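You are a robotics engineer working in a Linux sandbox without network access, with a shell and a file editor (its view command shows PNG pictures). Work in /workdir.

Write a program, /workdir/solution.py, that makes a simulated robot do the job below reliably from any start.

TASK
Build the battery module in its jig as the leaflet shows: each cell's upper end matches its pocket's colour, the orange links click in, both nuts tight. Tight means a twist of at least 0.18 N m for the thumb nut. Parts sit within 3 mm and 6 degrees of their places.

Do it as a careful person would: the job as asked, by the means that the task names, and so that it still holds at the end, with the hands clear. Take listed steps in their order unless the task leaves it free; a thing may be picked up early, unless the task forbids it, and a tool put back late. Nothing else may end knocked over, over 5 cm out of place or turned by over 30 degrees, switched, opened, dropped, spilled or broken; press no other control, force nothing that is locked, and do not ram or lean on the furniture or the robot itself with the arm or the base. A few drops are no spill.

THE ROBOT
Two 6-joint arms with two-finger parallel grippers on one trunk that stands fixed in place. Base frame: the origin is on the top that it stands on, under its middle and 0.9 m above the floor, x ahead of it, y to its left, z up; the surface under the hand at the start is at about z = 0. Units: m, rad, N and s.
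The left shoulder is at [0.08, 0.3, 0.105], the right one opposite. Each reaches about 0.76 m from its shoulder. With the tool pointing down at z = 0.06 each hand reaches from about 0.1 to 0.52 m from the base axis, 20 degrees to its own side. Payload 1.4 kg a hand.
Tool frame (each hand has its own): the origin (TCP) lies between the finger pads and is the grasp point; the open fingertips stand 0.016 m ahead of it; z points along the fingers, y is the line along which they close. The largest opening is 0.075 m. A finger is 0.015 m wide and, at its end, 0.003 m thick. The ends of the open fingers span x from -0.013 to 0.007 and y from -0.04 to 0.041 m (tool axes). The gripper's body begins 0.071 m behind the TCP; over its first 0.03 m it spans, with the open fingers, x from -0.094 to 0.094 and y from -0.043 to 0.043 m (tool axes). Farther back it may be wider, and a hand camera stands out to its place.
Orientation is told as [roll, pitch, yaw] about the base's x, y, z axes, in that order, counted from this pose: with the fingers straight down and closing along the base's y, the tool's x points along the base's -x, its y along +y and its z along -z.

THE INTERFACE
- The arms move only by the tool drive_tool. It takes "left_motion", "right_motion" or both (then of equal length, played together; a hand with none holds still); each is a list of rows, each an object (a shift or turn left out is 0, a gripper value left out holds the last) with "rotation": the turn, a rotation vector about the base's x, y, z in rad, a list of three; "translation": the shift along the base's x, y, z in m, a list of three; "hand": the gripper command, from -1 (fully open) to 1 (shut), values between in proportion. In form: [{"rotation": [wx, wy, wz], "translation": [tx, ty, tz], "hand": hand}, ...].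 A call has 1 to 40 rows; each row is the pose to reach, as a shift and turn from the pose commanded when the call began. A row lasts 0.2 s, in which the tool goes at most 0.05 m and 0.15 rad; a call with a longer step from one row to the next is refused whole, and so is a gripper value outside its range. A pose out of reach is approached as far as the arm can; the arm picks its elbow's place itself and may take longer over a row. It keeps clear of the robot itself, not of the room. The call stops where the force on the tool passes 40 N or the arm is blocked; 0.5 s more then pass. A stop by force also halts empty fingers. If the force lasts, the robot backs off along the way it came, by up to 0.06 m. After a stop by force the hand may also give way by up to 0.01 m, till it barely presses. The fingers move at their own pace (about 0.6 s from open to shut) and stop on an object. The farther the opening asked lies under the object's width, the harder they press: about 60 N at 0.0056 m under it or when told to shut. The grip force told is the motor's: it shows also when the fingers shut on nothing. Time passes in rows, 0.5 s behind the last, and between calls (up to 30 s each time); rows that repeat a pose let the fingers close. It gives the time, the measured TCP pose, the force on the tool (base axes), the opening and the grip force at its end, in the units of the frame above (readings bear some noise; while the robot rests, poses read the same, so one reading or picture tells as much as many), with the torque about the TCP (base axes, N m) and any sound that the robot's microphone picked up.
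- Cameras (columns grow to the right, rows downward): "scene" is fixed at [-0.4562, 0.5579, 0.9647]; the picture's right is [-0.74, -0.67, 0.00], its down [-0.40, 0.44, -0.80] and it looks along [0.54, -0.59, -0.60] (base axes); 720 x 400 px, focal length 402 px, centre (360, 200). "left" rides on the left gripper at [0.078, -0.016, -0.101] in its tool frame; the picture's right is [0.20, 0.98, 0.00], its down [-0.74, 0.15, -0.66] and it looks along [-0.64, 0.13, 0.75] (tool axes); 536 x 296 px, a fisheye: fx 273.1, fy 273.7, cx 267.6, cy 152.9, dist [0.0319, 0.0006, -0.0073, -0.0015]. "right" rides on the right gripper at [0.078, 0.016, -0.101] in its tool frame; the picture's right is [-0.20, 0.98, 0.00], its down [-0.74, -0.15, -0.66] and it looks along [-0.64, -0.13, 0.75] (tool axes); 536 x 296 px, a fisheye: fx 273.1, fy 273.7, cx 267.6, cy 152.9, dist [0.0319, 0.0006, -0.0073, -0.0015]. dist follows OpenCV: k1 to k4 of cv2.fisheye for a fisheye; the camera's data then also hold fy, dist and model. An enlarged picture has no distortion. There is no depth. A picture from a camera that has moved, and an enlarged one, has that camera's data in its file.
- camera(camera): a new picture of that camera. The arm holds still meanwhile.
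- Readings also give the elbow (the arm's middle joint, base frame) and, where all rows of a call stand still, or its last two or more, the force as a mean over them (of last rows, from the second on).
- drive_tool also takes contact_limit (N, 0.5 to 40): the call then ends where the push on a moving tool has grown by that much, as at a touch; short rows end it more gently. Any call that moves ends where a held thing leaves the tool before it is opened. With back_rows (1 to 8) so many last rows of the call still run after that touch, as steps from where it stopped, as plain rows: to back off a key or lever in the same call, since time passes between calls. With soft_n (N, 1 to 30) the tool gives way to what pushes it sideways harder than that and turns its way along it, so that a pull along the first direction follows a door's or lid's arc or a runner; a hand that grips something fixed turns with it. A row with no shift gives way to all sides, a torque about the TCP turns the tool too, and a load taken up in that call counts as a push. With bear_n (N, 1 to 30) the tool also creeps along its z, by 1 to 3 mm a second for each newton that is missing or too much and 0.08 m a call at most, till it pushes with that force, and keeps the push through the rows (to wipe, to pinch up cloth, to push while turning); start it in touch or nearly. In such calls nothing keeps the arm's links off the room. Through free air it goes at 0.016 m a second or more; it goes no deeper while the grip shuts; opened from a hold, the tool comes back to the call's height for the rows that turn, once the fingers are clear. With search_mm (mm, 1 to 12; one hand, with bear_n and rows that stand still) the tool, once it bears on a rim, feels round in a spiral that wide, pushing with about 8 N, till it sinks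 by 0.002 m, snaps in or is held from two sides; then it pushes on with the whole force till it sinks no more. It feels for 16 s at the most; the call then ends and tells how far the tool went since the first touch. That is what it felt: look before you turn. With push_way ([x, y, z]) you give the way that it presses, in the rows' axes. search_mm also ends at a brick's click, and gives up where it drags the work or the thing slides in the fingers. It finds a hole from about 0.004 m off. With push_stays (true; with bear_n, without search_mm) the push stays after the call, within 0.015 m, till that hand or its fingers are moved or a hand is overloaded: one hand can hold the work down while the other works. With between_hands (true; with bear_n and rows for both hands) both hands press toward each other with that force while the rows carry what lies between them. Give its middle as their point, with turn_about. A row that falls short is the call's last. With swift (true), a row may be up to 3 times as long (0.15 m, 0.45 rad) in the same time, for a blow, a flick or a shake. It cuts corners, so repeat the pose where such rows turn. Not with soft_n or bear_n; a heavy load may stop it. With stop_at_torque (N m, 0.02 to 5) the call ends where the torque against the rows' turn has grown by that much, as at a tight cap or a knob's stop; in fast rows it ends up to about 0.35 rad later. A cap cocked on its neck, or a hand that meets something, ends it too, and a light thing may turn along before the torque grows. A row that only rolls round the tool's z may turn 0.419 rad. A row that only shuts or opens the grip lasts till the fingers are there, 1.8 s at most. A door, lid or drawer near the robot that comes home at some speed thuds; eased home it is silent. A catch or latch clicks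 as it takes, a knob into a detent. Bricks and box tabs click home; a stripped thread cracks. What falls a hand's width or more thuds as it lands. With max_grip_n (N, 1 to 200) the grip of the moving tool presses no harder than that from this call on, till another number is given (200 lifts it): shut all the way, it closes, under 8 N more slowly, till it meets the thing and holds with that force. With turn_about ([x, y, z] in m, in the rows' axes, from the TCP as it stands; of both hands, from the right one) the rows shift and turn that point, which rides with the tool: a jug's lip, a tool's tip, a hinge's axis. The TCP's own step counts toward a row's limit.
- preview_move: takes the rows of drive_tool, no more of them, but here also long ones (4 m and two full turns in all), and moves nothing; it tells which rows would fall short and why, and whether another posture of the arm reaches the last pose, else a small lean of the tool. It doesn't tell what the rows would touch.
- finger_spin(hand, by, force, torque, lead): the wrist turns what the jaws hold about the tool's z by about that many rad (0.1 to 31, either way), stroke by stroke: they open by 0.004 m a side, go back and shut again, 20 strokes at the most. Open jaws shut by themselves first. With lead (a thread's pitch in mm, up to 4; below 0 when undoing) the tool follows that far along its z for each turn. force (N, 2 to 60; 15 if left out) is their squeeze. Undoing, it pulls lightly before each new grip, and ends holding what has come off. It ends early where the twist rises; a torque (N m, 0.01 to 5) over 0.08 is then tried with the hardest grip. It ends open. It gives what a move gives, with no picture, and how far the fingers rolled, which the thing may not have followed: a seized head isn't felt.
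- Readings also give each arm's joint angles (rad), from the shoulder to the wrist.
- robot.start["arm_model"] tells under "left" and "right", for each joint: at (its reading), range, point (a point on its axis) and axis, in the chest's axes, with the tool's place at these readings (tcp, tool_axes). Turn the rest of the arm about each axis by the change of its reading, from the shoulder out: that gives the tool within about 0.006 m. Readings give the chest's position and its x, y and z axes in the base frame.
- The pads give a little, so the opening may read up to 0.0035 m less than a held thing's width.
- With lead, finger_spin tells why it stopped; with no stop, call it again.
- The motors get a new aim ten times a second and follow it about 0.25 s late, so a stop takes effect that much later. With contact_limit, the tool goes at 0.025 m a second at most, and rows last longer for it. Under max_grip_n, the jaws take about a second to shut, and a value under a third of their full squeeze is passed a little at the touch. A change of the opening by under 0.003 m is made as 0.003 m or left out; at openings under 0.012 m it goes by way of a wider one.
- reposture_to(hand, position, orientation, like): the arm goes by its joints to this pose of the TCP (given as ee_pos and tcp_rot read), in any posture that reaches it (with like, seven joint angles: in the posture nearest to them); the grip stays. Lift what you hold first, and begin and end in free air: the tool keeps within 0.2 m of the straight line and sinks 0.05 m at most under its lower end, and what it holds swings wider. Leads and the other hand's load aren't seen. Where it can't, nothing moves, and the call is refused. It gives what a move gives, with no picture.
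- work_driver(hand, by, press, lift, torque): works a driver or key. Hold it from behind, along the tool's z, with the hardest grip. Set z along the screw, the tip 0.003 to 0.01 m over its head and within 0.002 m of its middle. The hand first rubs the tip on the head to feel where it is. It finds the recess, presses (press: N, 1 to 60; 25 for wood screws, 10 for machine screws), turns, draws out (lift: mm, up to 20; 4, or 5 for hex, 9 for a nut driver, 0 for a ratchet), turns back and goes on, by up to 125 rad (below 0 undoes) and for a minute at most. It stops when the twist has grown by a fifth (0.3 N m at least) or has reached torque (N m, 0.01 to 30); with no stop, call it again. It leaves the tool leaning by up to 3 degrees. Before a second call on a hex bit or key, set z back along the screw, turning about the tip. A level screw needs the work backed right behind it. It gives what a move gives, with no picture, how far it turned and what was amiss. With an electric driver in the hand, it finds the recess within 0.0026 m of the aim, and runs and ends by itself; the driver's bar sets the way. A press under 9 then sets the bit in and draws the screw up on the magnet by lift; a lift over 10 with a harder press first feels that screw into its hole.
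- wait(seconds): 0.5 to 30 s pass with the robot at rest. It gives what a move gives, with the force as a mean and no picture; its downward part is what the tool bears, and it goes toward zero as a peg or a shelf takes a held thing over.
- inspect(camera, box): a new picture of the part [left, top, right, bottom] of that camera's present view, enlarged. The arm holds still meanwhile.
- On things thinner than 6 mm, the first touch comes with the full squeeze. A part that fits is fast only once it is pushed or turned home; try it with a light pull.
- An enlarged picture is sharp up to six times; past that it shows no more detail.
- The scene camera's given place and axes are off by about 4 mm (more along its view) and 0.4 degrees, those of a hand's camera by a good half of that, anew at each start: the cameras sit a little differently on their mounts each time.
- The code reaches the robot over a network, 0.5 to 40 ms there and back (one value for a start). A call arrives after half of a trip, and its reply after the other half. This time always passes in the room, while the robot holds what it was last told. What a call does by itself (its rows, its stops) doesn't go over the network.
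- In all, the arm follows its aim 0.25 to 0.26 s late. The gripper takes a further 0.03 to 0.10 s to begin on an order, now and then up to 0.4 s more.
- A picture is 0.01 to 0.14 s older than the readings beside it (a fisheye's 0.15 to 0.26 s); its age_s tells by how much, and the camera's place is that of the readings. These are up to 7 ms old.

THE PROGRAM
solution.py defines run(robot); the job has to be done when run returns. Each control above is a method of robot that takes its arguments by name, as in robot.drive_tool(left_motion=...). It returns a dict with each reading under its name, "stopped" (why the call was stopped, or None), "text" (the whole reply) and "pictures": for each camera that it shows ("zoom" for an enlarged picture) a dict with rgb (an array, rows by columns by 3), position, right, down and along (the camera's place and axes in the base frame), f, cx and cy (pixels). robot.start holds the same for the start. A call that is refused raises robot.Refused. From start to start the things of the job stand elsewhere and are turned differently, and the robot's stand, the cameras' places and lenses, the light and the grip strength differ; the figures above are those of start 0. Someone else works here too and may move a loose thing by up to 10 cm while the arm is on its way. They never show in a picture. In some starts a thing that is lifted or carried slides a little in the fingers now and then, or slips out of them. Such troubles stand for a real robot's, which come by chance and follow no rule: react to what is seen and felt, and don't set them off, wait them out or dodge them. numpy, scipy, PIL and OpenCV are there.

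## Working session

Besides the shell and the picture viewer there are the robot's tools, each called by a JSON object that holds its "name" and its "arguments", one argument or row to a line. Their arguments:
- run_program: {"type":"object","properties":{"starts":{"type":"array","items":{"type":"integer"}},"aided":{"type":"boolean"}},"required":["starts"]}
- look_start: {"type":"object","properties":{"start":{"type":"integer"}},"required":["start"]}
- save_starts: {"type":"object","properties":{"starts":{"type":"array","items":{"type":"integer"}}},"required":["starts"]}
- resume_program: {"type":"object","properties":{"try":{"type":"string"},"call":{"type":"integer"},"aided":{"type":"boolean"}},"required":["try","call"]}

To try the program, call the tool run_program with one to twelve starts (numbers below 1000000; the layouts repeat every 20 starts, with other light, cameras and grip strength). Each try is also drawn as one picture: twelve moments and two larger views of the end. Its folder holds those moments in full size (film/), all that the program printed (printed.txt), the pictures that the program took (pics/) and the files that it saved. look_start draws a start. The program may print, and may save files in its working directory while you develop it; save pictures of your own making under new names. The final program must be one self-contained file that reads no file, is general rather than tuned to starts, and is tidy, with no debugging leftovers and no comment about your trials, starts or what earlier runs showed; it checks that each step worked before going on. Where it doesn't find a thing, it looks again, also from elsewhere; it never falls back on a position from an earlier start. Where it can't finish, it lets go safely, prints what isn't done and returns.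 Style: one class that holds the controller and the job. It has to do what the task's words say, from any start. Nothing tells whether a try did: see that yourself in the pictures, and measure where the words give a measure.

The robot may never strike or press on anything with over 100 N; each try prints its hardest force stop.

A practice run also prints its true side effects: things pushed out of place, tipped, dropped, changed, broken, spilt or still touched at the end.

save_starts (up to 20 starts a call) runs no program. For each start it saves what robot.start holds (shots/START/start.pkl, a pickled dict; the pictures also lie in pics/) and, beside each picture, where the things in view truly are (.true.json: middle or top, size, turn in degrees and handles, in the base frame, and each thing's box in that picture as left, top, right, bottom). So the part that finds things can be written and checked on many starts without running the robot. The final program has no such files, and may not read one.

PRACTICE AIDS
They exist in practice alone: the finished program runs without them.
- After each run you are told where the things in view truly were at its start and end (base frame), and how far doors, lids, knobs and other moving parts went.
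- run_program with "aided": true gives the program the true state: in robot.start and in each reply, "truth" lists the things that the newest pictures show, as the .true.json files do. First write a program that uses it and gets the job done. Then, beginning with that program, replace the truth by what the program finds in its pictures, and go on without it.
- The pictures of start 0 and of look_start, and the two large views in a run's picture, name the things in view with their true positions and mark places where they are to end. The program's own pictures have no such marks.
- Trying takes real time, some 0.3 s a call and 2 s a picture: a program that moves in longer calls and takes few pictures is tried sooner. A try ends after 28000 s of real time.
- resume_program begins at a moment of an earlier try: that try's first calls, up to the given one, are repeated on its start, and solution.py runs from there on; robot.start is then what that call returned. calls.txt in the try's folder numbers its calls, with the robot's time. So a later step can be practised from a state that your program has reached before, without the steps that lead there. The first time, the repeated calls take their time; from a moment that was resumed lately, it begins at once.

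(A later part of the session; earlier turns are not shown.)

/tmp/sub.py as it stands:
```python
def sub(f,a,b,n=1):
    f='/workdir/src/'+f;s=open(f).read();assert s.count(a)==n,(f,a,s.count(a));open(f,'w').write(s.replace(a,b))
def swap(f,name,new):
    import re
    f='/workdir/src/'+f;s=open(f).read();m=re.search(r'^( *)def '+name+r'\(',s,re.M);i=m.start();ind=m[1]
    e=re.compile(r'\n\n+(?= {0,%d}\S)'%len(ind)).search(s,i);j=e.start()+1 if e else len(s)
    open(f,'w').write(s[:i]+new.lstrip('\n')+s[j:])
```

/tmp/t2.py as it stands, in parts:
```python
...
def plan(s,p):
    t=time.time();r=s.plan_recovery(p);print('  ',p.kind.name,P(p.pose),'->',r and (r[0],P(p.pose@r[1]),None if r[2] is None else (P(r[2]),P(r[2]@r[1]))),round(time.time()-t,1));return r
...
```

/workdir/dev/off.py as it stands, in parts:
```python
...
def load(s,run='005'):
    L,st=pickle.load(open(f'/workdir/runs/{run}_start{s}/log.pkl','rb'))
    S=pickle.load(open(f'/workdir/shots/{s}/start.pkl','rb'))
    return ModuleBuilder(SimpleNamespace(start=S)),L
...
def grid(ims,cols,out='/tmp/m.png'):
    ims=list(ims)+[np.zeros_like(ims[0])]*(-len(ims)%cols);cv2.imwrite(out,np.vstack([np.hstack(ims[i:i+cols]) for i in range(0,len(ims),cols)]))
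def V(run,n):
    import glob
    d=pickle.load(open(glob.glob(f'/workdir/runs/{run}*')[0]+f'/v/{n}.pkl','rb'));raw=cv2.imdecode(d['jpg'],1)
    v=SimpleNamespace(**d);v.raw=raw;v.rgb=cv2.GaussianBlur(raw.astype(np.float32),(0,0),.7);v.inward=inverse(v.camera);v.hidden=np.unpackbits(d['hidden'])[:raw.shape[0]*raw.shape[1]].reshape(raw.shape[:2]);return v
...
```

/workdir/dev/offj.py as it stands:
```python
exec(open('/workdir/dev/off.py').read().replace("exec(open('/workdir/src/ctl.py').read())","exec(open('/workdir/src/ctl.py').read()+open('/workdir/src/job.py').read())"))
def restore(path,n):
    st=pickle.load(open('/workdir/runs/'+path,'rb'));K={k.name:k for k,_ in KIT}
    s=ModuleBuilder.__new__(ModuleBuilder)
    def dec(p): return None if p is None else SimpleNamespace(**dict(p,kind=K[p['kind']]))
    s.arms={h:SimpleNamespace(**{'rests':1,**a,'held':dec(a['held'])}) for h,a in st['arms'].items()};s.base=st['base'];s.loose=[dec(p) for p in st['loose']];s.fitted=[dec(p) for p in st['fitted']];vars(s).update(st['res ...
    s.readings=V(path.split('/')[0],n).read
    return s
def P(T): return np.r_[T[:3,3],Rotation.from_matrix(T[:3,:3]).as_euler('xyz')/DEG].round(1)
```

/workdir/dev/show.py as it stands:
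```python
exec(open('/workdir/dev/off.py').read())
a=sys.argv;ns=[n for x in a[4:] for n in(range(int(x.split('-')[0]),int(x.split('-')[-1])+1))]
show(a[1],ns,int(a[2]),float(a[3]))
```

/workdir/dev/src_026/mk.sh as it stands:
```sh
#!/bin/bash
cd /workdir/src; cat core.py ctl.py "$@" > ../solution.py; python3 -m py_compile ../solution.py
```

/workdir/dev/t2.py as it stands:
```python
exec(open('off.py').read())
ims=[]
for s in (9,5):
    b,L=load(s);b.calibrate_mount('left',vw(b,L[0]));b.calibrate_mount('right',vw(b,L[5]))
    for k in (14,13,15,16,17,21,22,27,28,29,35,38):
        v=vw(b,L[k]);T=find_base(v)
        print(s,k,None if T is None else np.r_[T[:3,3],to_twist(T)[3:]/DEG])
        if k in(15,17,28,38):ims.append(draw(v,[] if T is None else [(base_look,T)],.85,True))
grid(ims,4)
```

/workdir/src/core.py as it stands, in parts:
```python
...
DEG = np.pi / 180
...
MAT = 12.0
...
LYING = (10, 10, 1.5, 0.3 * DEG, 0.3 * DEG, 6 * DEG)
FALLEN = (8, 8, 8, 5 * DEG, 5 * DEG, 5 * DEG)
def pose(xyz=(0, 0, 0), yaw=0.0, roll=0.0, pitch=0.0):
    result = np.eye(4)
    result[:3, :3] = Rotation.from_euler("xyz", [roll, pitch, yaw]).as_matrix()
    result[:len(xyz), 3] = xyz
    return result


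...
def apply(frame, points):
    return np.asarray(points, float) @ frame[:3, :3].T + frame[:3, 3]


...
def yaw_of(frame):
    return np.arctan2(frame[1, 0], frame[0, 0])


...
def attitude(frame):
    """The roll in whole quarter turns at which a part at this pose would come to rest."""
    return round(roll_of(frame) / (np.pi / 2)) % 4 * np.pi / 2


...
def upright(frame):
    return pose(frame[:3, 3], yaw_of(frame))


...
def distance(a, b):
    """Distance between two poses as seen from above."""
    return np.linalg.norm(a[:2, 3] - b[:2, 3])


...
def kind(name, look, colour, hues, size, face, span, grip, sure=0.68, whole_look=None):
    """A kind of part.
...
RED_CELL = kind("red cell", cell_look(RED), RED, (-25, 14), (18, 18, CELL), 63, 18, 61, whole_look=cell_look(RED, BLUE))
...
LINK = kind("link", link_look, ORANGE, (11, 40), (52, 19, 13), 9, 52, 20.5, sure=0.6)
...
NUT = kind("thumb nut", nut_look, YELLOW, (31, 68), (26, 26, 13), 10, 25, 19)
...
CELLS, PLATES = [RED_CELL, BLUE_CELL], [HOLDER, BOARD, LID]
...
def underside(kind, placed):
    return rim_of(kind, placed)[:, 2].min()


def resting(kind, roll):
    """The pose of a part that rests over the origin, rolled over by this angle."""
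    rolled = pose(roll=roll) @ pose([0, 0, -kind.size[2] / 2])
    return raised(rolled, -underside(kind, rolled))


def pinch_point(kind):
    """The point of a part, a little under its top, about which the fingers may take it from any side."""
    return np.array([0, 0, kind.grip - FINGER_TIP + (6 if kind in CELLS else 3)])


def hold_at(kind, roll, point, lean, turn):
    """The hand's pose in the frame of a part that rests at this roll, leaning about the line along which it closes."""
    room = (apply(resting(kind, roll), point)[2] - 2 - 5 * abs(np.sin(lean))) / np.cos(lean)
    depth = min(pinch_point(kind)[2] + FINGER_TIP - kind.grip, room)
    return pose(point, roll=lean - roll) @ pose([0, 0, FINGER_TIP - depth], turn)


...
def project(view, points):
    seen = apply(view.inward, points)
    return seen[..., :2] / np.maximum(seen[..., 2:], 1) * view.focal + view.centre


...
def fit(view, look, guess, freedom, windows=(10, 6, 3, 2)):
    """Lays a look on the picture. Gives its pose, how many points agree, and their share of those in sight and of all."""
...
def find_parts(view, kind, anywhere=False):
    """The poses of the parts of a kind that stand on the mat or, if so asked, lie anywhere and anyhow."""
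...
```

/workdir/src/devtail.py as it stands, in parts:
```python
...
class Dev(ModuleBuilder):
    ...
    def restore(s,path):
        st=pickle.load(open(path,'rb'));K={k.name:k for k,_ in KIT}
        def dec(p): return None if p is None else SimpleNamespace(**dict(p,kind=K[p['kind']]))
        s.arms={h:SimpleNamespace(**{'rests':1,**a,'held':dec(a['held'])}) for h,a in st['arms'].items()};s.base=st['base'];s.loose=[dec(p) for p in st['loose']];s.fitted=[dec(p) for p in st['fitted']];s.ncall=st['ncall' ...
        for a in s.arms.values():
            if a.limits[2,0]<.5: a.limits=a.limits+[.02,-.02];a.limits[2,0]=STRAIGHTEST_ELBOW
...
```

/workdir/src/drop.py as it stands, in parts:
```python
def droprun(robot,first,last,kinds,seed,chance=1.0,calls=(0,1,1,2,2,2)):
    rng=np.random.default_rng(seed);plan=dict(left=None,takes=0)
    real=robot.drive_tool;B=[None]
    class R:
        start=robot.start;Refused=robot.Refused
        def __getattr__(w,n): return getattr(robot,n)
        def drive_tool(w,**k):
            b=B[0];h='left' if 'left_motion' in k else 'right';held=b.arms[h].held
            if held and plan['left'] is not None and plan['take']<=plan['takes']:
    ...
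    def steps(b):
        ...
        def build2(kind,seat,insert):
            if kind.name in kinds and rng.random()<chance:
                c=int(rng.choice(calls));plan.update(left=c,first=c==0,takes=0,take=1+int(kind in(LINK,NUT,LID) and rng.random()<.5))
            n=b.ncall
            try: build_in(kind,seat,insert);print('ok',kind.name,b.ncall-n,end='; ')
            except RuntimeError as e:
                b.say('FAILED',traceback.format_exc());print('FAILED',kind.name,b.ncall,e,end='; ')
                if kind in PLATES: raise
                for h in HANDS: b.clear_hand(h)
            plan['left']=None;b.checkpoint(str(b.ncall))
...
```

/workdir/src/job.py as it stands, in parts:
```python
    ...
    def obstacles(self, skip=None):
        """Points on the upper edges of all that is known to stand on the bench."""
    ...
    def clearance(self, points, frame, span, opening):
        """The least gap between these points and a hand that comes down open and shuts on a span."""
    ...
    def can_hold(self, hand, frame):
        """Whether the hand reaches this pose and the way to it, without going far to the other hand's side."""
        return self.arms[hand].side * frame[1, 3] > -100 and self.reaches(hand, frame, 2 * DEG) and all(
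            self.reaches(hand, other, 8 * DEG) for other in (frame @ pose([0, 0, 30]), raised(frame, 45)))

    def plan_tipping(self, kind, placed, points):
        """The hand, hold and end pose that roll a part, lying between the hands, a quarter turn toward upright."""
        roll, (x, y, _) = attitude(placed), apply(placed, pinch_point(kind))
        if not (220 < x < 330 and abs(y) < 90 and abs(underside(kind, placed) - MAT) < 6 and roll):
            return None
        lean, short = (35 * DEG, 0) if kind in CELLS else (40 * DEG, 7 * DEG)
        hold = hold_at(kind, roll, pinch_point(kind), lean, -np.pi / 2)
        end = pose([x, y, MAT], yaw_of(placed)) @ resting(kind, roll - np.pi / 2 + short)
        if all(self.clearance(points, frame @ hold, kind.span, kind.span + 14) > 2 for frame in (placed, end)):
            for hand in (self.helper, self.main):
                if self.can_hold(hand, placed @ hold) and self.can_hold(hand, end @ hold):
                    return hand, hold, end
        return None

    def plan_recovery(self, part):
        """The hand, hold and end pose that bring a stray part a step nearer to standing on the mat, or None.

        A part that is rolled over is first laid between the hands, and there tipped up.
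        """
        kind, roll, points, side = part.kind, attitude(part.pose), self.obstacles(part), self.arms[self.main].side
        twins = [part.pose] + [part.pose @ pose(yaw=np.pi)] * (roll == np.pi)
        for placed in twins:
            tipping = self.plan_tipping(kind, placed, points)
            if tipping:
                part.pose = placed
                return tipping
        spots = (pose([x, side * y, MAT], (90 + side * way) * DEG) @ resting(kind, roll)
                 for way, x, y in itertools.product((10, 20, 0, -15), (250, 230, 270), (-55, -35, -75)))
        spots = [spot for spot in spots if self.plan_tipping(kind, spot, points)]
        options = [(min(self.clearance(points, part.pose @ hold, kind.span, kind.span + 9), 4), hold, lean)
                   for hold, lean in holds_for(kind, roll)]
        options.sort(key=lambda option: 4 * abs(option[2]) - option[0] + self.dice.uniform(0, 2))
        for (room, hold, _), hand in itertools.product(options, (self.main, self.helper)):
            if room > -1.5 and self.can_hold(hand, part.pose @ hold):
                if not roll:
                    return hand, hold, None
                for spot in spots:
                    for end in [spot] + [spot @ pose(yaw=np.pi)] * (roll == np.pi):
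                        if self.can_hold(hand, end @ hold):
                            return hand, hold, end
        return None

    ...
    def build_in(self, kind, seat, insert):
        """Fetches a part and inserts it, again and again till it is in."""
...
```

View /tmp/m.png

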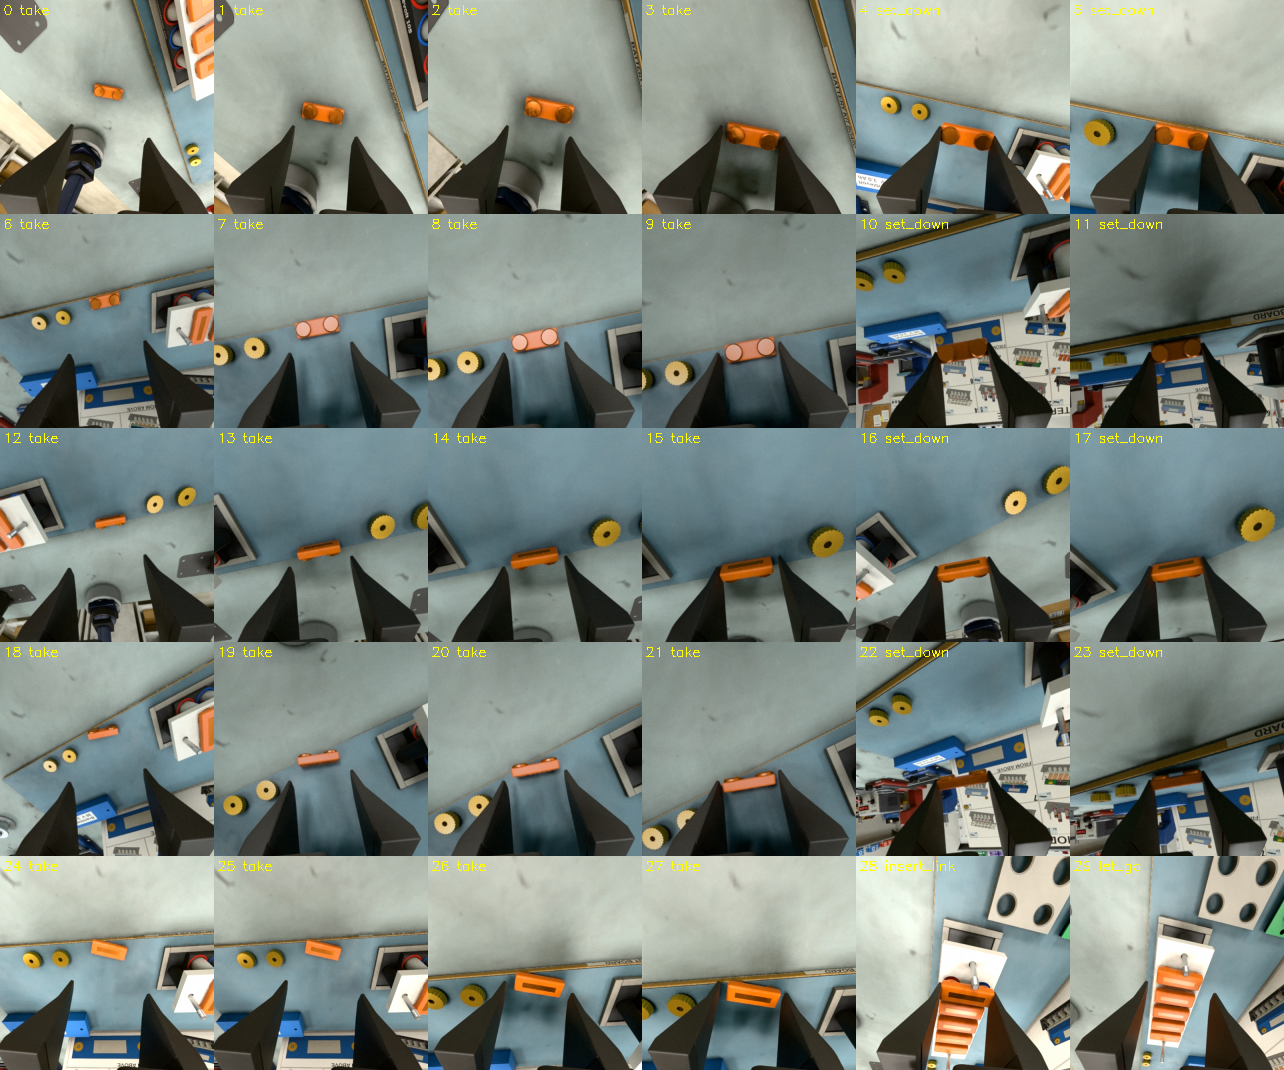

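```bash
cd /workdir; cat > /tmp/t6.py <<'E'
exec(open('/tmp/t2.py').read().split("if __name__")[0])
import glob
for d in ['025_start31','025_start28','025_start33']+[f'027_start{i}' for i in range(114,120)]:
    s=restore(d+'/ck_survey.pkl',12);points=s.obstacles();out=[]
    for kind,roll in((LINK,np.pi),(LINK,np.pi/2),(NUT,np.pi),(NUT,np.pi/2),(RED_CELL,np.pi/2)):
        c={}
        for way,x,y in itertools.product((10,20,30,0,-10,-20,-30),(-25,-15,-5,5),(-195,-185,-175,-165)):
            spot=pose([s.base[0,3]+x,s.base[1,3]+y,MAT],(90+way)*DEG)@resting(kind,roll)
            if s.plan_tipping(kind,spot,points): c[x]=c.get(x,0)+1
        out.append([c.get(x,0) for x in(-25,-15,-5,5)])
    print(d,s.base[:2,3].round(),out)
E
time python3 /tmp/t6.py
```

```text
025_start31 [271. 128.] [[1, 0, 0, 0], [2, 1, 0, 0], [4, 3, 2, 0], [9, 3, 0, 0], [7, 4, 2, 2]]
025_start28 [257. 129.] [[1, 0, 0, 0], [2, 1, 1, 0], [4, 3, 2, 2], [5, 5, 2, 1], [5, 4, 3, 4]]
025_start33 [257. 125.] [[1, 0, 0, 0], [2, 0, 0, 0], [4, 3, 2, 1], [9, 3, 2, 0], [5, 5, 6, 3]]
027_start114 [256. 130.] [[1, 0, 0, 0], [1, 0, 0, 0], [2, 1, 2, 2], [7, 3, 2, 2], [6, 3, 4, 5]]
027_start115 [252. 130.] [[1, 0, 0, 0], [1, 0, 0, 0], [3, 2, 2, 2], [5, 3, 2, 2], [7, 4, 4, 5]]
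027_start116 [251. 127.] [[2, 0, 0, 0], [3, 1, 0, 0], [9, 7, 3, 3], [13, 6, 4, 3], [12, 10, 10, 8]]
027_start117 [247. 130.] [[2, 0, 0, 0], [2, 0, 0, 0], [6, 3, 2, 2], [7, 6, 2, 2], [7, 6, 4, 5]]
027_start118 [252. 125.] [[1, 0, 0, 0], [2, 1, 0, 0], [4, 3, 3, 2], [8, 4, 2, 2], [8, 6, 6, 5]]
027_start119 [264. 129.] [[1, 0, 0, 0], [2, 1, 0, 0], [5, 3, 1, 0], [6, 5, 0, 1], [5, 5, 3, 1]]
real	0m28.123s
user	0m27.128s
sys	0m0.172s
```

```bash
cd /workdir/src; python3 - <<'E'
exec(open('/tmp/sub.py').read())
swap('job.py','plan_tipping','''
    def plan_tipping(self, kind, placed, points):
        """The hand, hold and end pose that roll a part, lying between the hands, a quarter turn toward upright.

        The hand leans one way to take it and the other way to set it down; the part falls the last few degrees.
        """
        roll, (x, y, _) = attitude(placed), apply(placed, pinch_point(kind))
        if not (-35 < x - self.base[0, 3] < 70 and abs(y) < 90 and abs(underside(kind, placed) - MAT) < 6 and roll):
            return None
        lean, short = np.array((35, 0) if kind in CELLS else (33, 16) if kind is LINK else (40, 7)) * DEG
        hold = hold_at(kind, roll, pinch_point(kind), lean, -np.pi / 2)
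        end = pose([x, y, MAT], yaw_of(placed)) @ resting(kind, roll - np.pi / 2 + short)
        if all(self.clearance(points, frame @ hold, kind.span, kind.span + 9) > 2 for frame in (placed, end)):
            for hand in (self.helper, self.main):
                if self.can_hold(hand, placed @ hold) and self.can_hold(hand, end @ hold):
                    return hand, hold, end
        return None
''')
E
python3 /tmp/t6.py
```

```text
025_start31 [271. 128.] [[20, 12, 7, 4], [21, 14, 9, 11], [4, 3, 2, 0], [10, 3, 1, 1], [7, 4, 3, 2]]
025_start28 [257. 129.] [[21, 11, 4, 3], [22, 15, 13, 15], [4, 3, 2, 2], [7, 5, 3, 2], [5, 4, 4, 4]]
025_start33 [257. 125.] [[18, 14, 5, 4], [22, 21, 15, 13], [4, 4, 2, 1], [10, 3, 2, 0], [6, 5, 6, 3]]
027_start114 [256. 130.] [[16, 12, 5, 4], [19, 18, 16, 14], [2, 2, 2, 2], [8, 3, 2, 2], [6, 3, 4, 5]]
027_start115 [252. 130.] [[17, 11, 6, 4], [19, 14, 15, 15], [3, 2, 2, 2], [7, 3, 2, 3], [7, 4, 4, 5]]
027_start116 [251. 127.] [[20, 16, 12, 9], [23, 22, 22, 20], [10, 8, 4, 4], [14, 7, 4, 4], [12, 10, 10, 8]]
027_start117 [247. 130.] [[18, 12, 6, 5], [19, 13, 10, 6], [6, 4, 2, 2], [9, 6, 3, 3], [7, 6, 5, 5]]
027_start118 [252. 125.] [[19, 16, 8, 4], [22, 16, 10, 5], [5, 4, 4, 2], [10, 5, 2, 2], [8, 6, 6, 5]]
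027_start119 [264. 129.] [[19, 11, 5, 4], [20, 12, 7, 5], [5, 3, 1, 0], [8, 5, 1, 1], [5, 5, 3, 1]]
```

```bash
cd /workdir/src; python3 - <<'E'
exec(open('/tmp/sub.py').read())
sub('job.py','''        spots = (pose([x, side * y, MAT], (90 + side * way) * DEG) @ resting(kind, roll)
                 for way, x, y in itertools.product((10, 20, 0, -15), (250, 230, 270), (-55, -35, -75)))
''','''        spots = (pose([self.base[0, 3] + x, side * y, MAT], (90 + side * way) * DEG) @ resting(kind, roll)
                 for x, way, y in itertools.product((-15, -5, -25), (20, 10, 30, 0, -10, -20), (-55, -45, -65, -35)))
''')
sub('drop.py',"calls=(0,1,1,2,2,2)):","calls=(0,1,1,2,2,2),times=0):")
sub('drop.py',"""            n=b.ncall
            try: build_in(kind,seat,insert)""","""            n=b.ncall;more=[times]
            def insert2(seat):
                if kind.name in kinds and more[0] and plan['left'] is None:
                    more[0]-=1;plan.update(left=int(rng.choice((0,1,1,1))),first=False,take=0)
                return insert(seat)
            try: build_in(kind,seat,insert2)""")
E
cat > x5.py <<'E'
RESUME='025_start31/ck_fit_lid.pkl'
def run(robot): droprun(robot,'fit_nuts','fit_nuts',('thumb nut',),3,calls=(1,2,2),times=3)
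E
./mk.sh job.py devtail.py drop.py x5.py; cat > ../dev/ev.sh <<'E'
#!/bin/bash
grep -E "SABOT|DROPPED|ASTRAY|PLAN|FAILED|Error|<< take False|let_go False|LOWER False|CHECKPOINT" /workdir/runs/$1*/dev.txt | sed -E 's/ [a-z]{3}\(-?[0-9]+,-?[0-9]+,-?[0-9]+\)( |$)/ /g;s/ [a-z]{3}\(-?[0-9]+,-?[0-9]+,-?[0-9]+\)( |$)/ /g' | cut -c1-${2:-190}
E
chmod +x ../dev/ev.sh
```

```text
(no output)
```

{"name": "resume_program", "arguments": {
  "try": "025_start31",
  "call": 687
}}

```text
start 31: the program ran to its end; ended at 5514 s after 2757 calls; force stops 0; side effects: module lid is still touched; picture: runs/032_start31/film.png
truly, at the start (base frame, m): module cell middle [0.284, 0.401, 0.045], turned -90.0 degrees; module cell middle [0.284, 0.329, 0.045], turned -90.0 degrees; module cell middle [0.284, 0.365, 0.045], turned -90.0 degrees; module cell middle [0.284, 0.293, 0.045], turned -90.0 degrees; module cell middle [0.284, 0.257, 0.045], turned -90.0 degrees; module cell middle [0.328, 0.401, 0.045], turned -90.0 degrees; module cell middle [0.328, 0.329, 0.045], turned -90.0 degrees; module cell middle [0.328, 0.365, 0.045], turned -90.0 degrees; module cell middle [0.328, 0.293, 0.045], turned -90.0 degrees; module cell middle [0.328, 0.257, 0.045], turned -90.0 degrees; upper cell holder middle [0.356, 0.127, 0.018], turned -90.0 degrees; protection board middle [0.386, 0.329, 0.023], turned -90.0 degrees; module lid middle [0.382, -0.214, 0.026], turned -90.0 degrees; cell link middle [0.286, -0.132, 0.019], turned -90.0 degrees; cell link middle [0.286, -0.17, 0.019], turned -90.0 degrees; cell link middle [0.286, -0.208, 0.019], turned -90.0 degrees
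truly, at the end (base frame, m): module cell middle [0.272, 0.155, 0.049], turned -88.0 degrees; module cell middle [0.272, 0.071, 0.049], turned -119.0 degrees; module cell middle [0.272, 0.099, 0.049], turned -44.0 degrees; module cell middle [0.239, 0.155, 0.049], turned -89.0 degrees; module cell middle [0.238, 0.071, 0.049], turned -114.0 degrees; module cell middle [0.272, 0.183, 0.049], turned -89.0 degrees; module cell middle [0.239, 0.183, 0.049], turned -91.0 degrees; module cell middle [0.272, 0.127, 0.049], turned -89.0 degrees; module cell middle [0.239, 0.127, 0.049], turned -89.0 degrees; module cell middle [0.238, 0.099, 0.049], turned 2.0 degrees; upper cell holder middle [0.256, 0.128, 0.08], turned -90.0 degrees; protection board middle [0.255, 0.127, 0.097], turned -90.0 degrees; module lid middle [0.255, 0.126, 0.1], turned -90.0 degrees; cell link middle [0.255, 0.072, 0.089], turned -90.0 degrees; cell link middle [0.255, 0.1, 0.089], turned -90.0 degrees; cell link middle [0.256, 0.128, 0.089], turned -89.0 degrees
FAILED thumb nut 2471 no thumb nut could be taken; FAILED thumb nut 3440 no thumb nut could be taken; RuntimeError: the first thumb nut does not show on its stud
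cpu 459 pics 1231
```

```bash
cd /workdir; dev/ev.sh 032 150 | head -70
```

```text
[702 t915 p3] SABOTAGE thumb nut 0 7
[704 t919 p3] DROPPED {'thumb nut'} [ 241. -131.   89.]
[707 t922 p4] noticed thu(241,-132,-12)ASTRAY[3, 0, 0]
[707 t922 p4] PLAN thumb nut [241, -132, 0, 3, 0, 0] ('right', [241, -133, 19, -1, -2, 113], None) 0.1
[709 t924 p5] noticed thu(240,-131,-13)ASTRAY[2, 1, 0]
[746 t972 p13] SABOTAGE thumb nut 4 12
[748 t977 p13] DROPPED {'thumb nut'} [265.  42. 182.]
[894 t1215 p74] noticed thu(259,-62,13)ASTRAY[173, -2, -180]
[896 t1218 p75] PLAN thumb nut [259, -62, 25, 173, -2, -180] ('right', [260, -62, 31, 2, -7, 90], ([254, -55, 25, 180, 0, 110], [254, -55, 31, 0, 0, 2
[898 t1222 p76] noticed thu(262,-58,-13)ASTRAY[2, -1, 0]
[898 t1222 p76] << take False
[930 t1279 p90] noticed thu(262,-63,5)ASTRAY[177, -8, 0]
[958 t1322 p103] noticed thu(260,-63,16)ASTRAY[174, -3, -180]
[960 t1325 p104] PLAN thumb nut [260, -63, 28, 174, -3, -180] ('right', [260, -66, 33, 3, -21, 89], ([254, -55, 25, 180, 0, 110], [251, -56, 31, 0, -1
[962 t1328 p105] noticed thu(261,-57,-14)ASTRAY[2, 0, 0]
[962 t1328 p105] << take False
[994 t1385 p119] noticed thu(263,-64,-13)ASTRAY[-1, -1, 0]
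[1022 t1428 p132] noticed thu(260,-63,15)ASTRAY[173, -3, -180]
[1024 t1431 p133] PLAN thumb nut [260, -63, 27, 173, -3, -180] ('right', [260, -63, 33, 3, -7, 90], ([254, -55, 25, 180, 0, 110], [254, -55, 31, 0, 0,
[1026 t1434 p134] noticed thu(261,-58,-13)ASTRAY[2, 0, 0]
[1026 t1434 p134] << take False
[1086 t1533 p161] noticed thu(259,-62,13)ASTRAY[174, -3, -180]
[1088 t1536 p162] PLAN thumb nut [259, -62, 25, 174, -3, -180] ('right', [259, -63, 31, 3, -6, 90], ([254, -55, 25, 180, 0, 110], [254, -55, 31, 0, 0,
[1090 t1540 p163] noticed thu(262,-58,-13)ASTRAY[2, -1, 0]
[1090 t1540 p163] << take False
[1122 t1596 p177] noticed thu(263,-64,-13)ASTRAY[0, -2, 0]
[1150 t1638 p190] noticed thu(260,-62,13)ASTRAY[174, -3, -180]
[1152 t1642 p191] PLAN thumb nut [260, -62, 25, 174, -3, -180] ('right', [260, -63, 31, 3, -6, 90], ([254, -55, 25, 180, 0, 110], [254, -55, 31, 0, 0,
[1154 t1645 p192] noticed thu(261,-58,-12)ASTRAY[2, 0, 0]
[1154 t1645 p192] << take False
[1214 t1744 p219] noticed thu(259,-61,10)ASTRAY[174, -3, -180]
[1216 t1747 p220] PLAN thumb nut [259, -61, 22, 174, -3, -180] ('right', [259, -62, 28, 3, -6, 90], ([254, -55, 25, 180, 0, 110], [254, -55, 31, 0, 0,
[1218 t1750 p221] noticed thu(261,-58,-12)ASTRAY[3, -1, 0]
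[1218 t1750 p221] << take False
[1250 t1807 p235] noticed thu(262,-63,4)ASTRAY[177, -8, 0]
[1278 t1850 p248] noticed thu(260,-61,11)ASTRAY[173, -2, -180]
[1280 t1853 p249] PLAN thumb nut [260, -61, 23, 173, -2, -180] ('right', [260, -62, 29, 2, -7, 90], ([254, -55, 25, 180, 0, 110], [254, -55, 31, 0, 0,
[1282 t1856 p250] << take False
[1342 t1956 p277] noticed thu(259,-62,11)ASTRAY[174, -3, -180]
[1344 t1959 p278] PLAN thumb nut [259, -62, 23, 174, -3, -180] ('right', [259, -62, 29, 3, -6, 90], ([254, -55, 25, 180, 0, 110], [254, -55, 31, 0, 0,
[1346 t1962 p279] noticed thu(262,-58,-13)ASTRAY[2, -1, 0]
[1346 t1962 p279] << take False
[1378 t2019 p293] noticed thu(263,-64,3)ASTRAY[176, -8, 0]
[1419 t2080 p310] SABOTAGE thumb nut 0 9
[1421 t2084 p310] DROPPED {'thumb nut'} [260. -59. 149.]
[1424 t2092 p311] noticed thu(260,-56,-13)ASTRAY[2, -1, 0]
[1426 t2096 p312] noticed thu(263,-62,-13)ASTRAY[0, -3, 0]
[1428 t2099 p313] noticed thu(261,-60,6)ASTRAY[175, 7, 180]
[1430 t2103 p314] noticed thu(258,-58,-10)ASTRAY[1, 2, 0]
[1454 t2147 p324] noticed thu(263,-62,-13)ASTRAY[0, -2, 0]
[1498 t2211 p341] SABOTAGE thumb nut 3 12
[1500 t2216 p341] DROPPED {'thumb nut'} [267.  45. 180.]
[1518 t2251 p349] noticed thu(312,6,-11)ASTRAY[2, 2, 0]
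[1565 t2326 p370] PLAN thumb nut [312, 6, 1, 2, 2, 0] ('right', [316, -1, 18, -2, 33, -68], None) 0.1
[1568 t2332 p372] << take False
[1579 t2355 p377] noticed thu(312,6,-11)ASTRAY[2, 2, 0]
[1626 t2430 p398] PLAN thumb nut [312, 6, 1, 2, 2, 0] ('right', [316, -1, 18, -1, 33, -68], None) 0.1
[1629 t2436 p400] << take False
[1640 t2459 p405] noticed thu(313,5,-12)ASTRAY[3, 3, 0]
[1687 t2534 p426] PLAN thumb nut [313, 5, 0, 3, 3, 0] ('right', [316, -2, 18, -1, 34, -68], None) 0.1
[1690 t2540 p428] << take False
[1701 t2562 p433] noticed thu(313,6,-11)ASTRAY[2, 2, 0]
[1748 t2636 p454] PLAN thumb nut [313, 6, 1, 2, 2, 0] ('right', [316, -1, 18, 1, -33, 112], None) 0.1
[1751 t2640 p456] << take False
[1762 t2664 p461] noticed thu(313,6,-11)ASTRAY[2, 2, 0]
[1809 t2738 p482] PLAN thumb nut [313, 6, 1, 2, 2, 0] ('right', [316, -1, 18, -1, 33, -68], None) 0.1
[1812 t2744 p484] << take False
[1823 t2767 p489] noticed thu(313,7,-11)ASTRAY[2, 2, 0]
[1870 t2843 p510] PLAN thumb nut [313, 7, 1, 2, 2, 0] ('right', [316, 0, 19, -2, 32, -68], None) 0.1
[1873 t2849 p512] << take False
```

```bash
cd /workdir; cat > /tmp/t7.py <<'E'
exec(open('/workdir/dev/off.py').read())
def crop(run,n,xyz,r=24,sc=None):
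    v=V(run,n);u=project(v,np.array([xyz]))[0];d=apply(v.inward,xyz)[2];R=int(r*v.focal/d)
    im=cv2.copyMakeBorder(v.raw[...,::-1],200,200,200,200,0)[int(u[1])+200-R:int(u[1])+200+R,int(u[0])+200-R:int(u[0])+200+R]
    im=cv2.resize(im,(200,200),interpolation=cv2.INTER_CUBIC);cv2.putText(im,f'{n} {2*R}px',(3,14),0,.45,(0,255,255),1);return im
if __name__=='__main__':
    ims=[crop('032',n,(241,-133,20)) for n in(0,1,2,3,4,5,6,7)]+[crop('032',n,(260,-61,20)) for n in(10,11,73,75,89,102,104,311,312,313,300,301,302,303)]+[crop('032',n,(310,4,20)) for n in(348,370,371,376,398,399,404,426)]
    grid(ims,6)
E
python3 /tmp/t7.py; dev/ev.sh 032 150 | tail -n +71 | grep -v "PLAN\|take False" | awk '{$1=$2="";print}' | cut -c1-80 | head -50
```

```text
  p517] noticed thu(313,4,-13)ASTRAY[3, 2, 0]
  p545] noticed thu(313,5,-12)ASTRAY[3, 2, 0]
  p573] noticed thu(313,5,-12)ASTRAY[3, 2, 0]
  p601] noticed thu(312,5,-12)ASTRAY[3, 1, 0]
  p655] noticed thu(313,5,-12)ASTRAY[2, 2, 0]
  p735] noticed thu(312,5,-12)ASTRAY[3, 3, 0]
  p763] noticed thu(313,6,-12)ASTRAY[3, 2, 0]
  p786] FAILED Traceback (most recent call last):
  {kind.name} could be taken")
  thumb nut could be taken
  p786] CHECKPOINT 2472
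  p791] noticed thu(312,6,-12)ASTRAY[2, 3, 0]
  p819] noticed thu(313,6,-11)ASTRAY[2, 2, 0]
  p847] noticed thu(313,5,-12)ASTRAY[2, 1, 0]
  p875] noticed thu(313,7,-11)ASTRAY[2, 3, 0]
  p903] noticed thu(312,6,-11)ASTRAY[3, 3, 0]
  p931] noticed thu(312,6,-11)ASTRAY[3, 2, 0]
  p985] noticed thu(313,5,-12)ASTRAY[3, 1, 0]
  p1013] noticed thu(313,6,-12)ASTRAY[2, 3, 0]
  p1041] noticed thu(313,5,-13)ASTRAY[3, 2, 0]
  p1069] noticed thu(313,5,-12)ASTRAY[3, 2, 0]
  p1097] noticed thu(313,5,-12)ASTRAY[3, 1, 0]
  p1151] noticed thu(313,5,-13)ASTRAY[3, 2, 0]
  p1179] noticed thu(312,6,-11)ASTRAY[3, 2, 0]
  p1207] noticed thu(312,6,-11)ASTRAY[3, 3, 0]
  p1230] FAILED Traceback (most recent call last):
  {kind.name} could be taken")
  thumb nut could be taken
  p1230] CHECKPOINT 3441
  first thumb nut does not show on its stud")
  first thumb nut does not show on its stud
```

View /tmp/m.png

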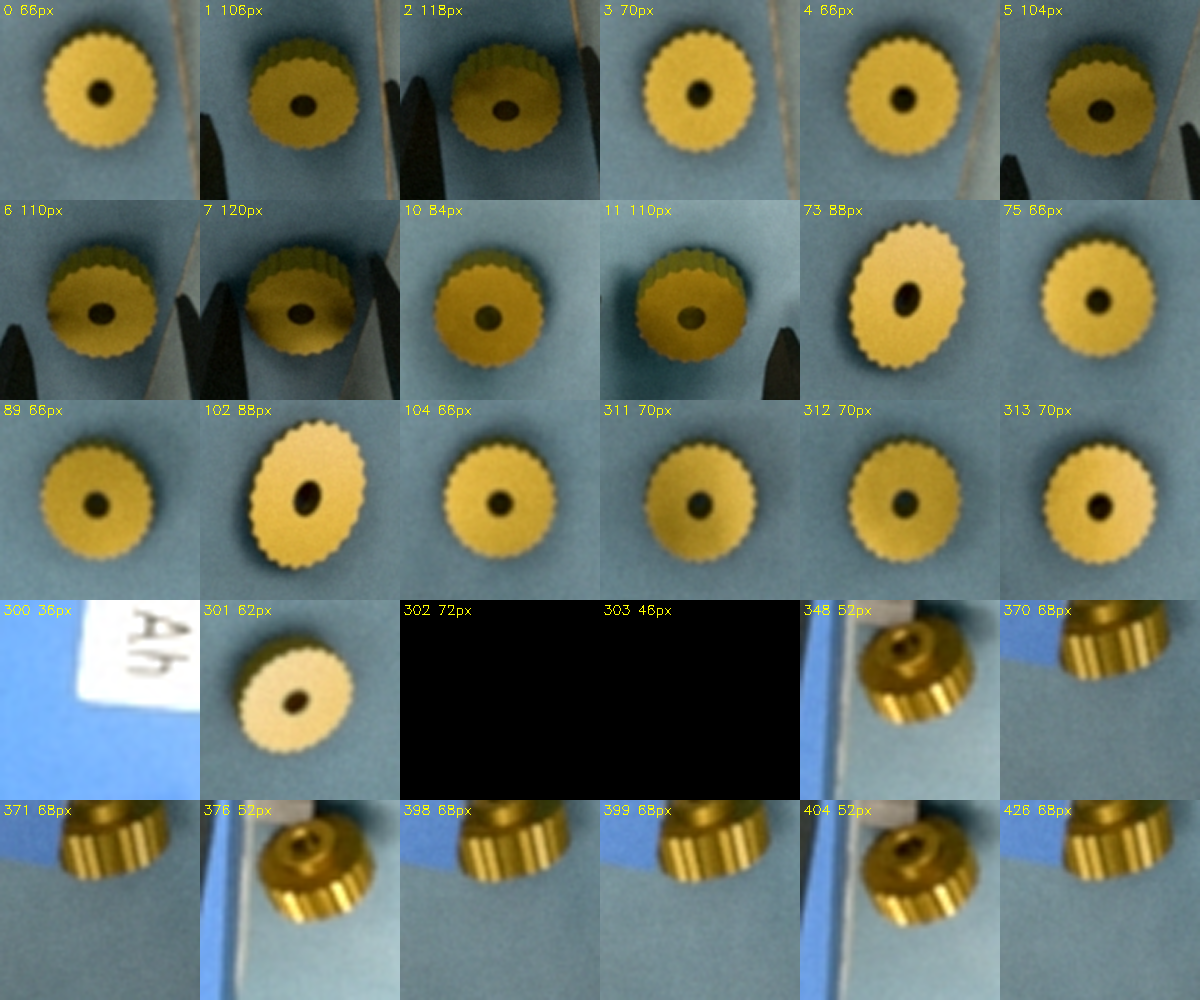

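```bash
cd /workdir; python3 dev/show.py 032 4 0.6 341-344 348 370 371 376; cat > /tmp/t8.py <<'E'
exec(open('/workdir/dev/off.py').read())
import glob,re
def cases(kindname='thumb nut'):
    for d in ['024_start1','024_start3','024_start4','024_start5','024_start6','024_start7','025_start28','025_start31','025_start33']+[f'027_start{i}' for i in (114,116,118,119)]:
        st=pickle.load(open(f'/workdir/runs/{d}/ck_fit_lid.pkl','rb'));n0=st['ncall']
        N=len(glob.glob(f'/workdir/runs/{d}/v/*'));k=0
        for n in range(N-90,N):
            v=V(d,n)
            if v.call>n0 and v.tag=='take':
                for T in find_parts(v,NUT):
                    if distance(T,v.camera)<130: yield d,n,v,T
if __name__=='__main__':
    R={}
    for d,n,v,T in cases():
        r=fit(v,nut_look,T,FALLEN,(14,9,5,3,2));l=fit(v,nut_look,T,LYING,(14,9,5,3,2));D=v.camera[2,3]-25
        R.setdefault(d,[]).append((D,r.pose[2,3]-MAT,l.share,r.share))
    for d,x in R.items():
        x=np.array(x);far=x[:,0]>200;print(d,len(x),'far',x[far].mean(0).round(2),x[far,1].std().round(1),'near',x[~far].mean(0).round(2),x[~far,1].std().round(1))
E
python3 /tmp/t8.py
```

```text
Traceback (most recent call last):
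  File "/tmp/t8.py", line 14, in <module>
    for d,n,v,T in cases():
                   ~~~~~^^
  File "/tmp/t8.py", line 5, in cases
    st=pickle.load(open(f'/workdir/runs/{d}/ck_fit_lid.pkl','rb'));n0=st['ncall']
                   ~~~~^^^^^^^^^^^^^^^^^^^^^^^^^^^^^^^^^^^^^^^^^^
FileNotFoundError: [Errno 2] No such file or directory: '/workdir/runs/024_start3/ck_fit_lid.pkl'
```

View /tmp/m.png

```text
The path /tmp/m.png does not exist. Please provide a valid path.
```

```bash
cd /workdir; cat dev/show.py; sed -i "s|        st=pickle.load(open(f'/workdir/runs/{d}/ck_fit_lid.pkl'|        if not glob.glob(f'/workdir/runs/{d}/ck_fit_lid.pkl'): continue\n&|" /tmp/t8.py; python3 /tmp/t8.py; python3 dev/show.py 032 4 0.6 341-344 348 370 371 376; ls -la /tmp/m.png; df -h /tmp /workdir | cat
```

```text
exec(open('/workdir/dev/off.py').read())
a=sys.argv;ns=[n for x in a[4:] for n in(range(int(x.split('-')[0]),int(x.split('-')[-1])+1))]
show(a[1],ns,int(a[2]),float(a[3]))
024_start1 6 far [245.65  -5.71   0.88   0.93] 1.2 near [116.88  -2.67   0.96   0.92] 0.8
024_start4 15 far [243.57  -5.87   0.85   0.9 ] 1.1 near [116.21  -1.78   0.97   0.96] 2.5
024_start6 6 far [241.62  -4.57   0.9    0.93] 1.6 near [113.    -1.9    0.95   0.94] 0.6
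024_start7 16 far [243.36  -5.74   0.88   0.91] 1.5 near [127.61  -0.67   0.98   0.97] 2.2
025_start28 15 far [237.67  -4.71   0.9    0.92] 0.5 near [114.57  -1.5    0.97   0.96] 1.2
025_start31 15 far [242.04  -6.74   0.87   0.92] 1.9 near [125.67  -2.26   0.98   0.97] 1.7
025_start33 15 far [248.73  -5.31   0.89   0.91] 1.7 near [130.9   -1.36   0.97   0.96] 2.4
027_start114 15 far [238.55  -6.86   0.88   0.92] 1.7 near [116.37  -0.67   0.97   0.97] 2.7
027_start116 15 far [229.14  -5.95   0.89   0.92] 1.5 near [115.4   -1.34   0.97   0.97] 1.2
027_start118 15 far [230.61  -4.02   0.89   0.91] 1.2 near [112.86  -0.37   0.98   0.97] 1.5
027_start119 15 far [243.24  -6.27   0.88   0.93] 2.0 near [126.19  -0.85   0.96   0.96] 2.6
-rw-r--r-- 1 agent agent 1263184 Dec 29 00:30 /tmp/m.png
Filesystem      Size  Used Avail Use% Mounted on
/dev/vda        252G  7.0G   75G   9% /
/dev/vda        252G  7.0G   75G   9% /
```

View /tmp/m.png

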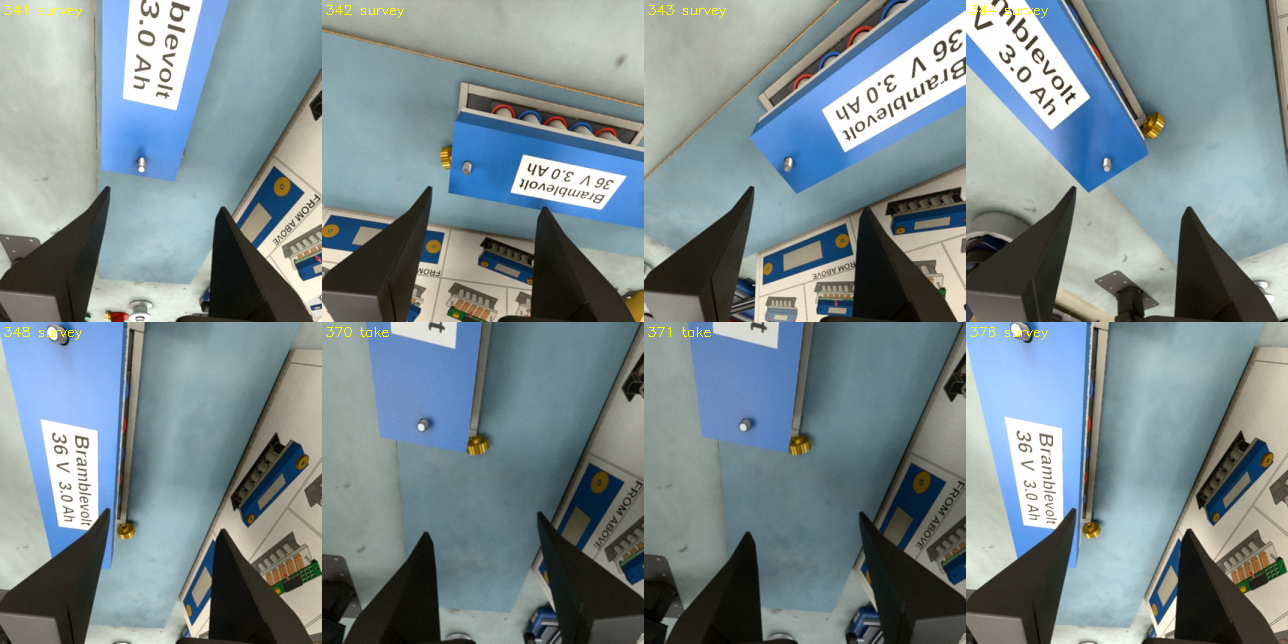

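```bash
cd /workdir; grep -E "noticed|SABOT|DROPPED|PLAN|>> (shift|take|survey|thread|tighten)|<< take False" runs/032_start31/dev.txt | sed -n 8,125p | cut -c1-110 | awk '{ $2=""; print }' | grep -v "noticed $" | grep -v "noticed *$"
```

```text
[707  p4] PLAN thumb nut [241, -132, 0, 3, 0, 0] ('right', [241, -133, 19, -1, -2, 113], None) 0.1
[707  p4] >> shift thumb nut right
[707  p4] >> take right thumb nut
[709  p5] noticed thu(242,-184,-0) thu(240,-131,-13)ASTRAY[2, 1, 0]
[725  p9] noticed thu(240,-183,-0)
[730  p10] >> take left thumb nut
[734  p11] noticed thu(241,-187,-0) thu(260,-65,-0)
[745  p13] >> thread
[746  p13] SABOTAGE thumb nut 4 12
[748  p13] DROPPED {'thumb nut'} [265. 42. 182.]
[748  p13] >> survey
[769  p22] noticed thu(236,-188,-1)
[773  p24] noticed thu(240,-185,-1)
[783  p28] noticed thu(239,-184,0)
[785  p29] noticed thu(238,-185,-0)
[787  p30] noticed thu(239,-187,-1)
[803  p37] noticed thu(239,-185,-0)
[809  p40] noticed thu(240,-187,-0)
[813  p42] noticed thu(240,-188,-0)
[813  p42] >> shift thumb nut right
[813  p42] >> take right thumb nut
[815  p43] noticed thu(241,-186,-0)
[833  p47] >> survey
[836  p48] noticed thu(260,-67,-1)
[838  p49] noticed thu(257,-66,-0)
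[840  p50] noticed thu(258,-67,-0)
[842  p51] noticed thu(261,-64,-0)
[856  p57] noticed thu(260,-65,-0)
[859  p58] noticed thu(261,-64,-0)
[866  p61] noticed thu(258,-62,-0)
[868  p62] noticed thu(257,-66,-0)
[881  p68] noticed thu(261,-63,-0)
[886  p70] noticed thu(257,-64,-0)
[894  p74] noticed thu(259,-62,13)ASTRAY[173, -2, -180]
[896  p75] PLAN thumb nut [259, -62, 25, 173, -2, -180] ('right', [260, -62, 31, 2, -7, 90], ([254, -55,
[896  p75] >> shift thumb nut right
[896  p75] >> take right thumb nut
[898  p76] noticed thu(262,-58,-13)ASTRAY[2, -1, 0]
[898  p76] << take False
[898  p76] >> survey
[900  p77] noticed thu(261,-67,-0)
[902  p78] noticed thu(257,-66,-0)
[904  p79] noticed thu(258,-66,-0)
[906  p80] noticed thu(261,-64,-0)
[920  p86] noticed thu(260,-65,-0)
[923  p87] noticed thu(260,-64,-0)
[930  p90] noticed thu(262,-63,5)ASTRAY[177, -8, 0]
[932  p91] noticed thu(256,-66,-1)
[945  p97] noticed thu(261,-63,-0)
[950  p99] noticed thu(258,-64,-0)
[958  p103] noticed thu(260,-63,16)ASTRAY[174, -3, -180]
[960  p104] PLAN thumb nut [260, -63, 28, 174, -3, -180] ('right', [260, -66, 33, 3, -21, 89], ([254, -55
[960  p104] >> shift thumb nut right
[960  p104] >> take right thumb nut
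[962  p105] noticed thu(261,-57,-14)ASTRAY[2, 0, 0]
[962  p105] << take False
[962  p105] >> survey
[964  p106] noticed thu(261,-66,-1)
[966  p107] noticed thu(257,-66,-0)
[968  p108] noticed thu(258,-66,-0)
[970  p109] noticed thu(261,-65,-0)
```

```bash
cd /workdir; python3 dev/show.py 032 5 0.48 13-32
```

```text
(no output)
```

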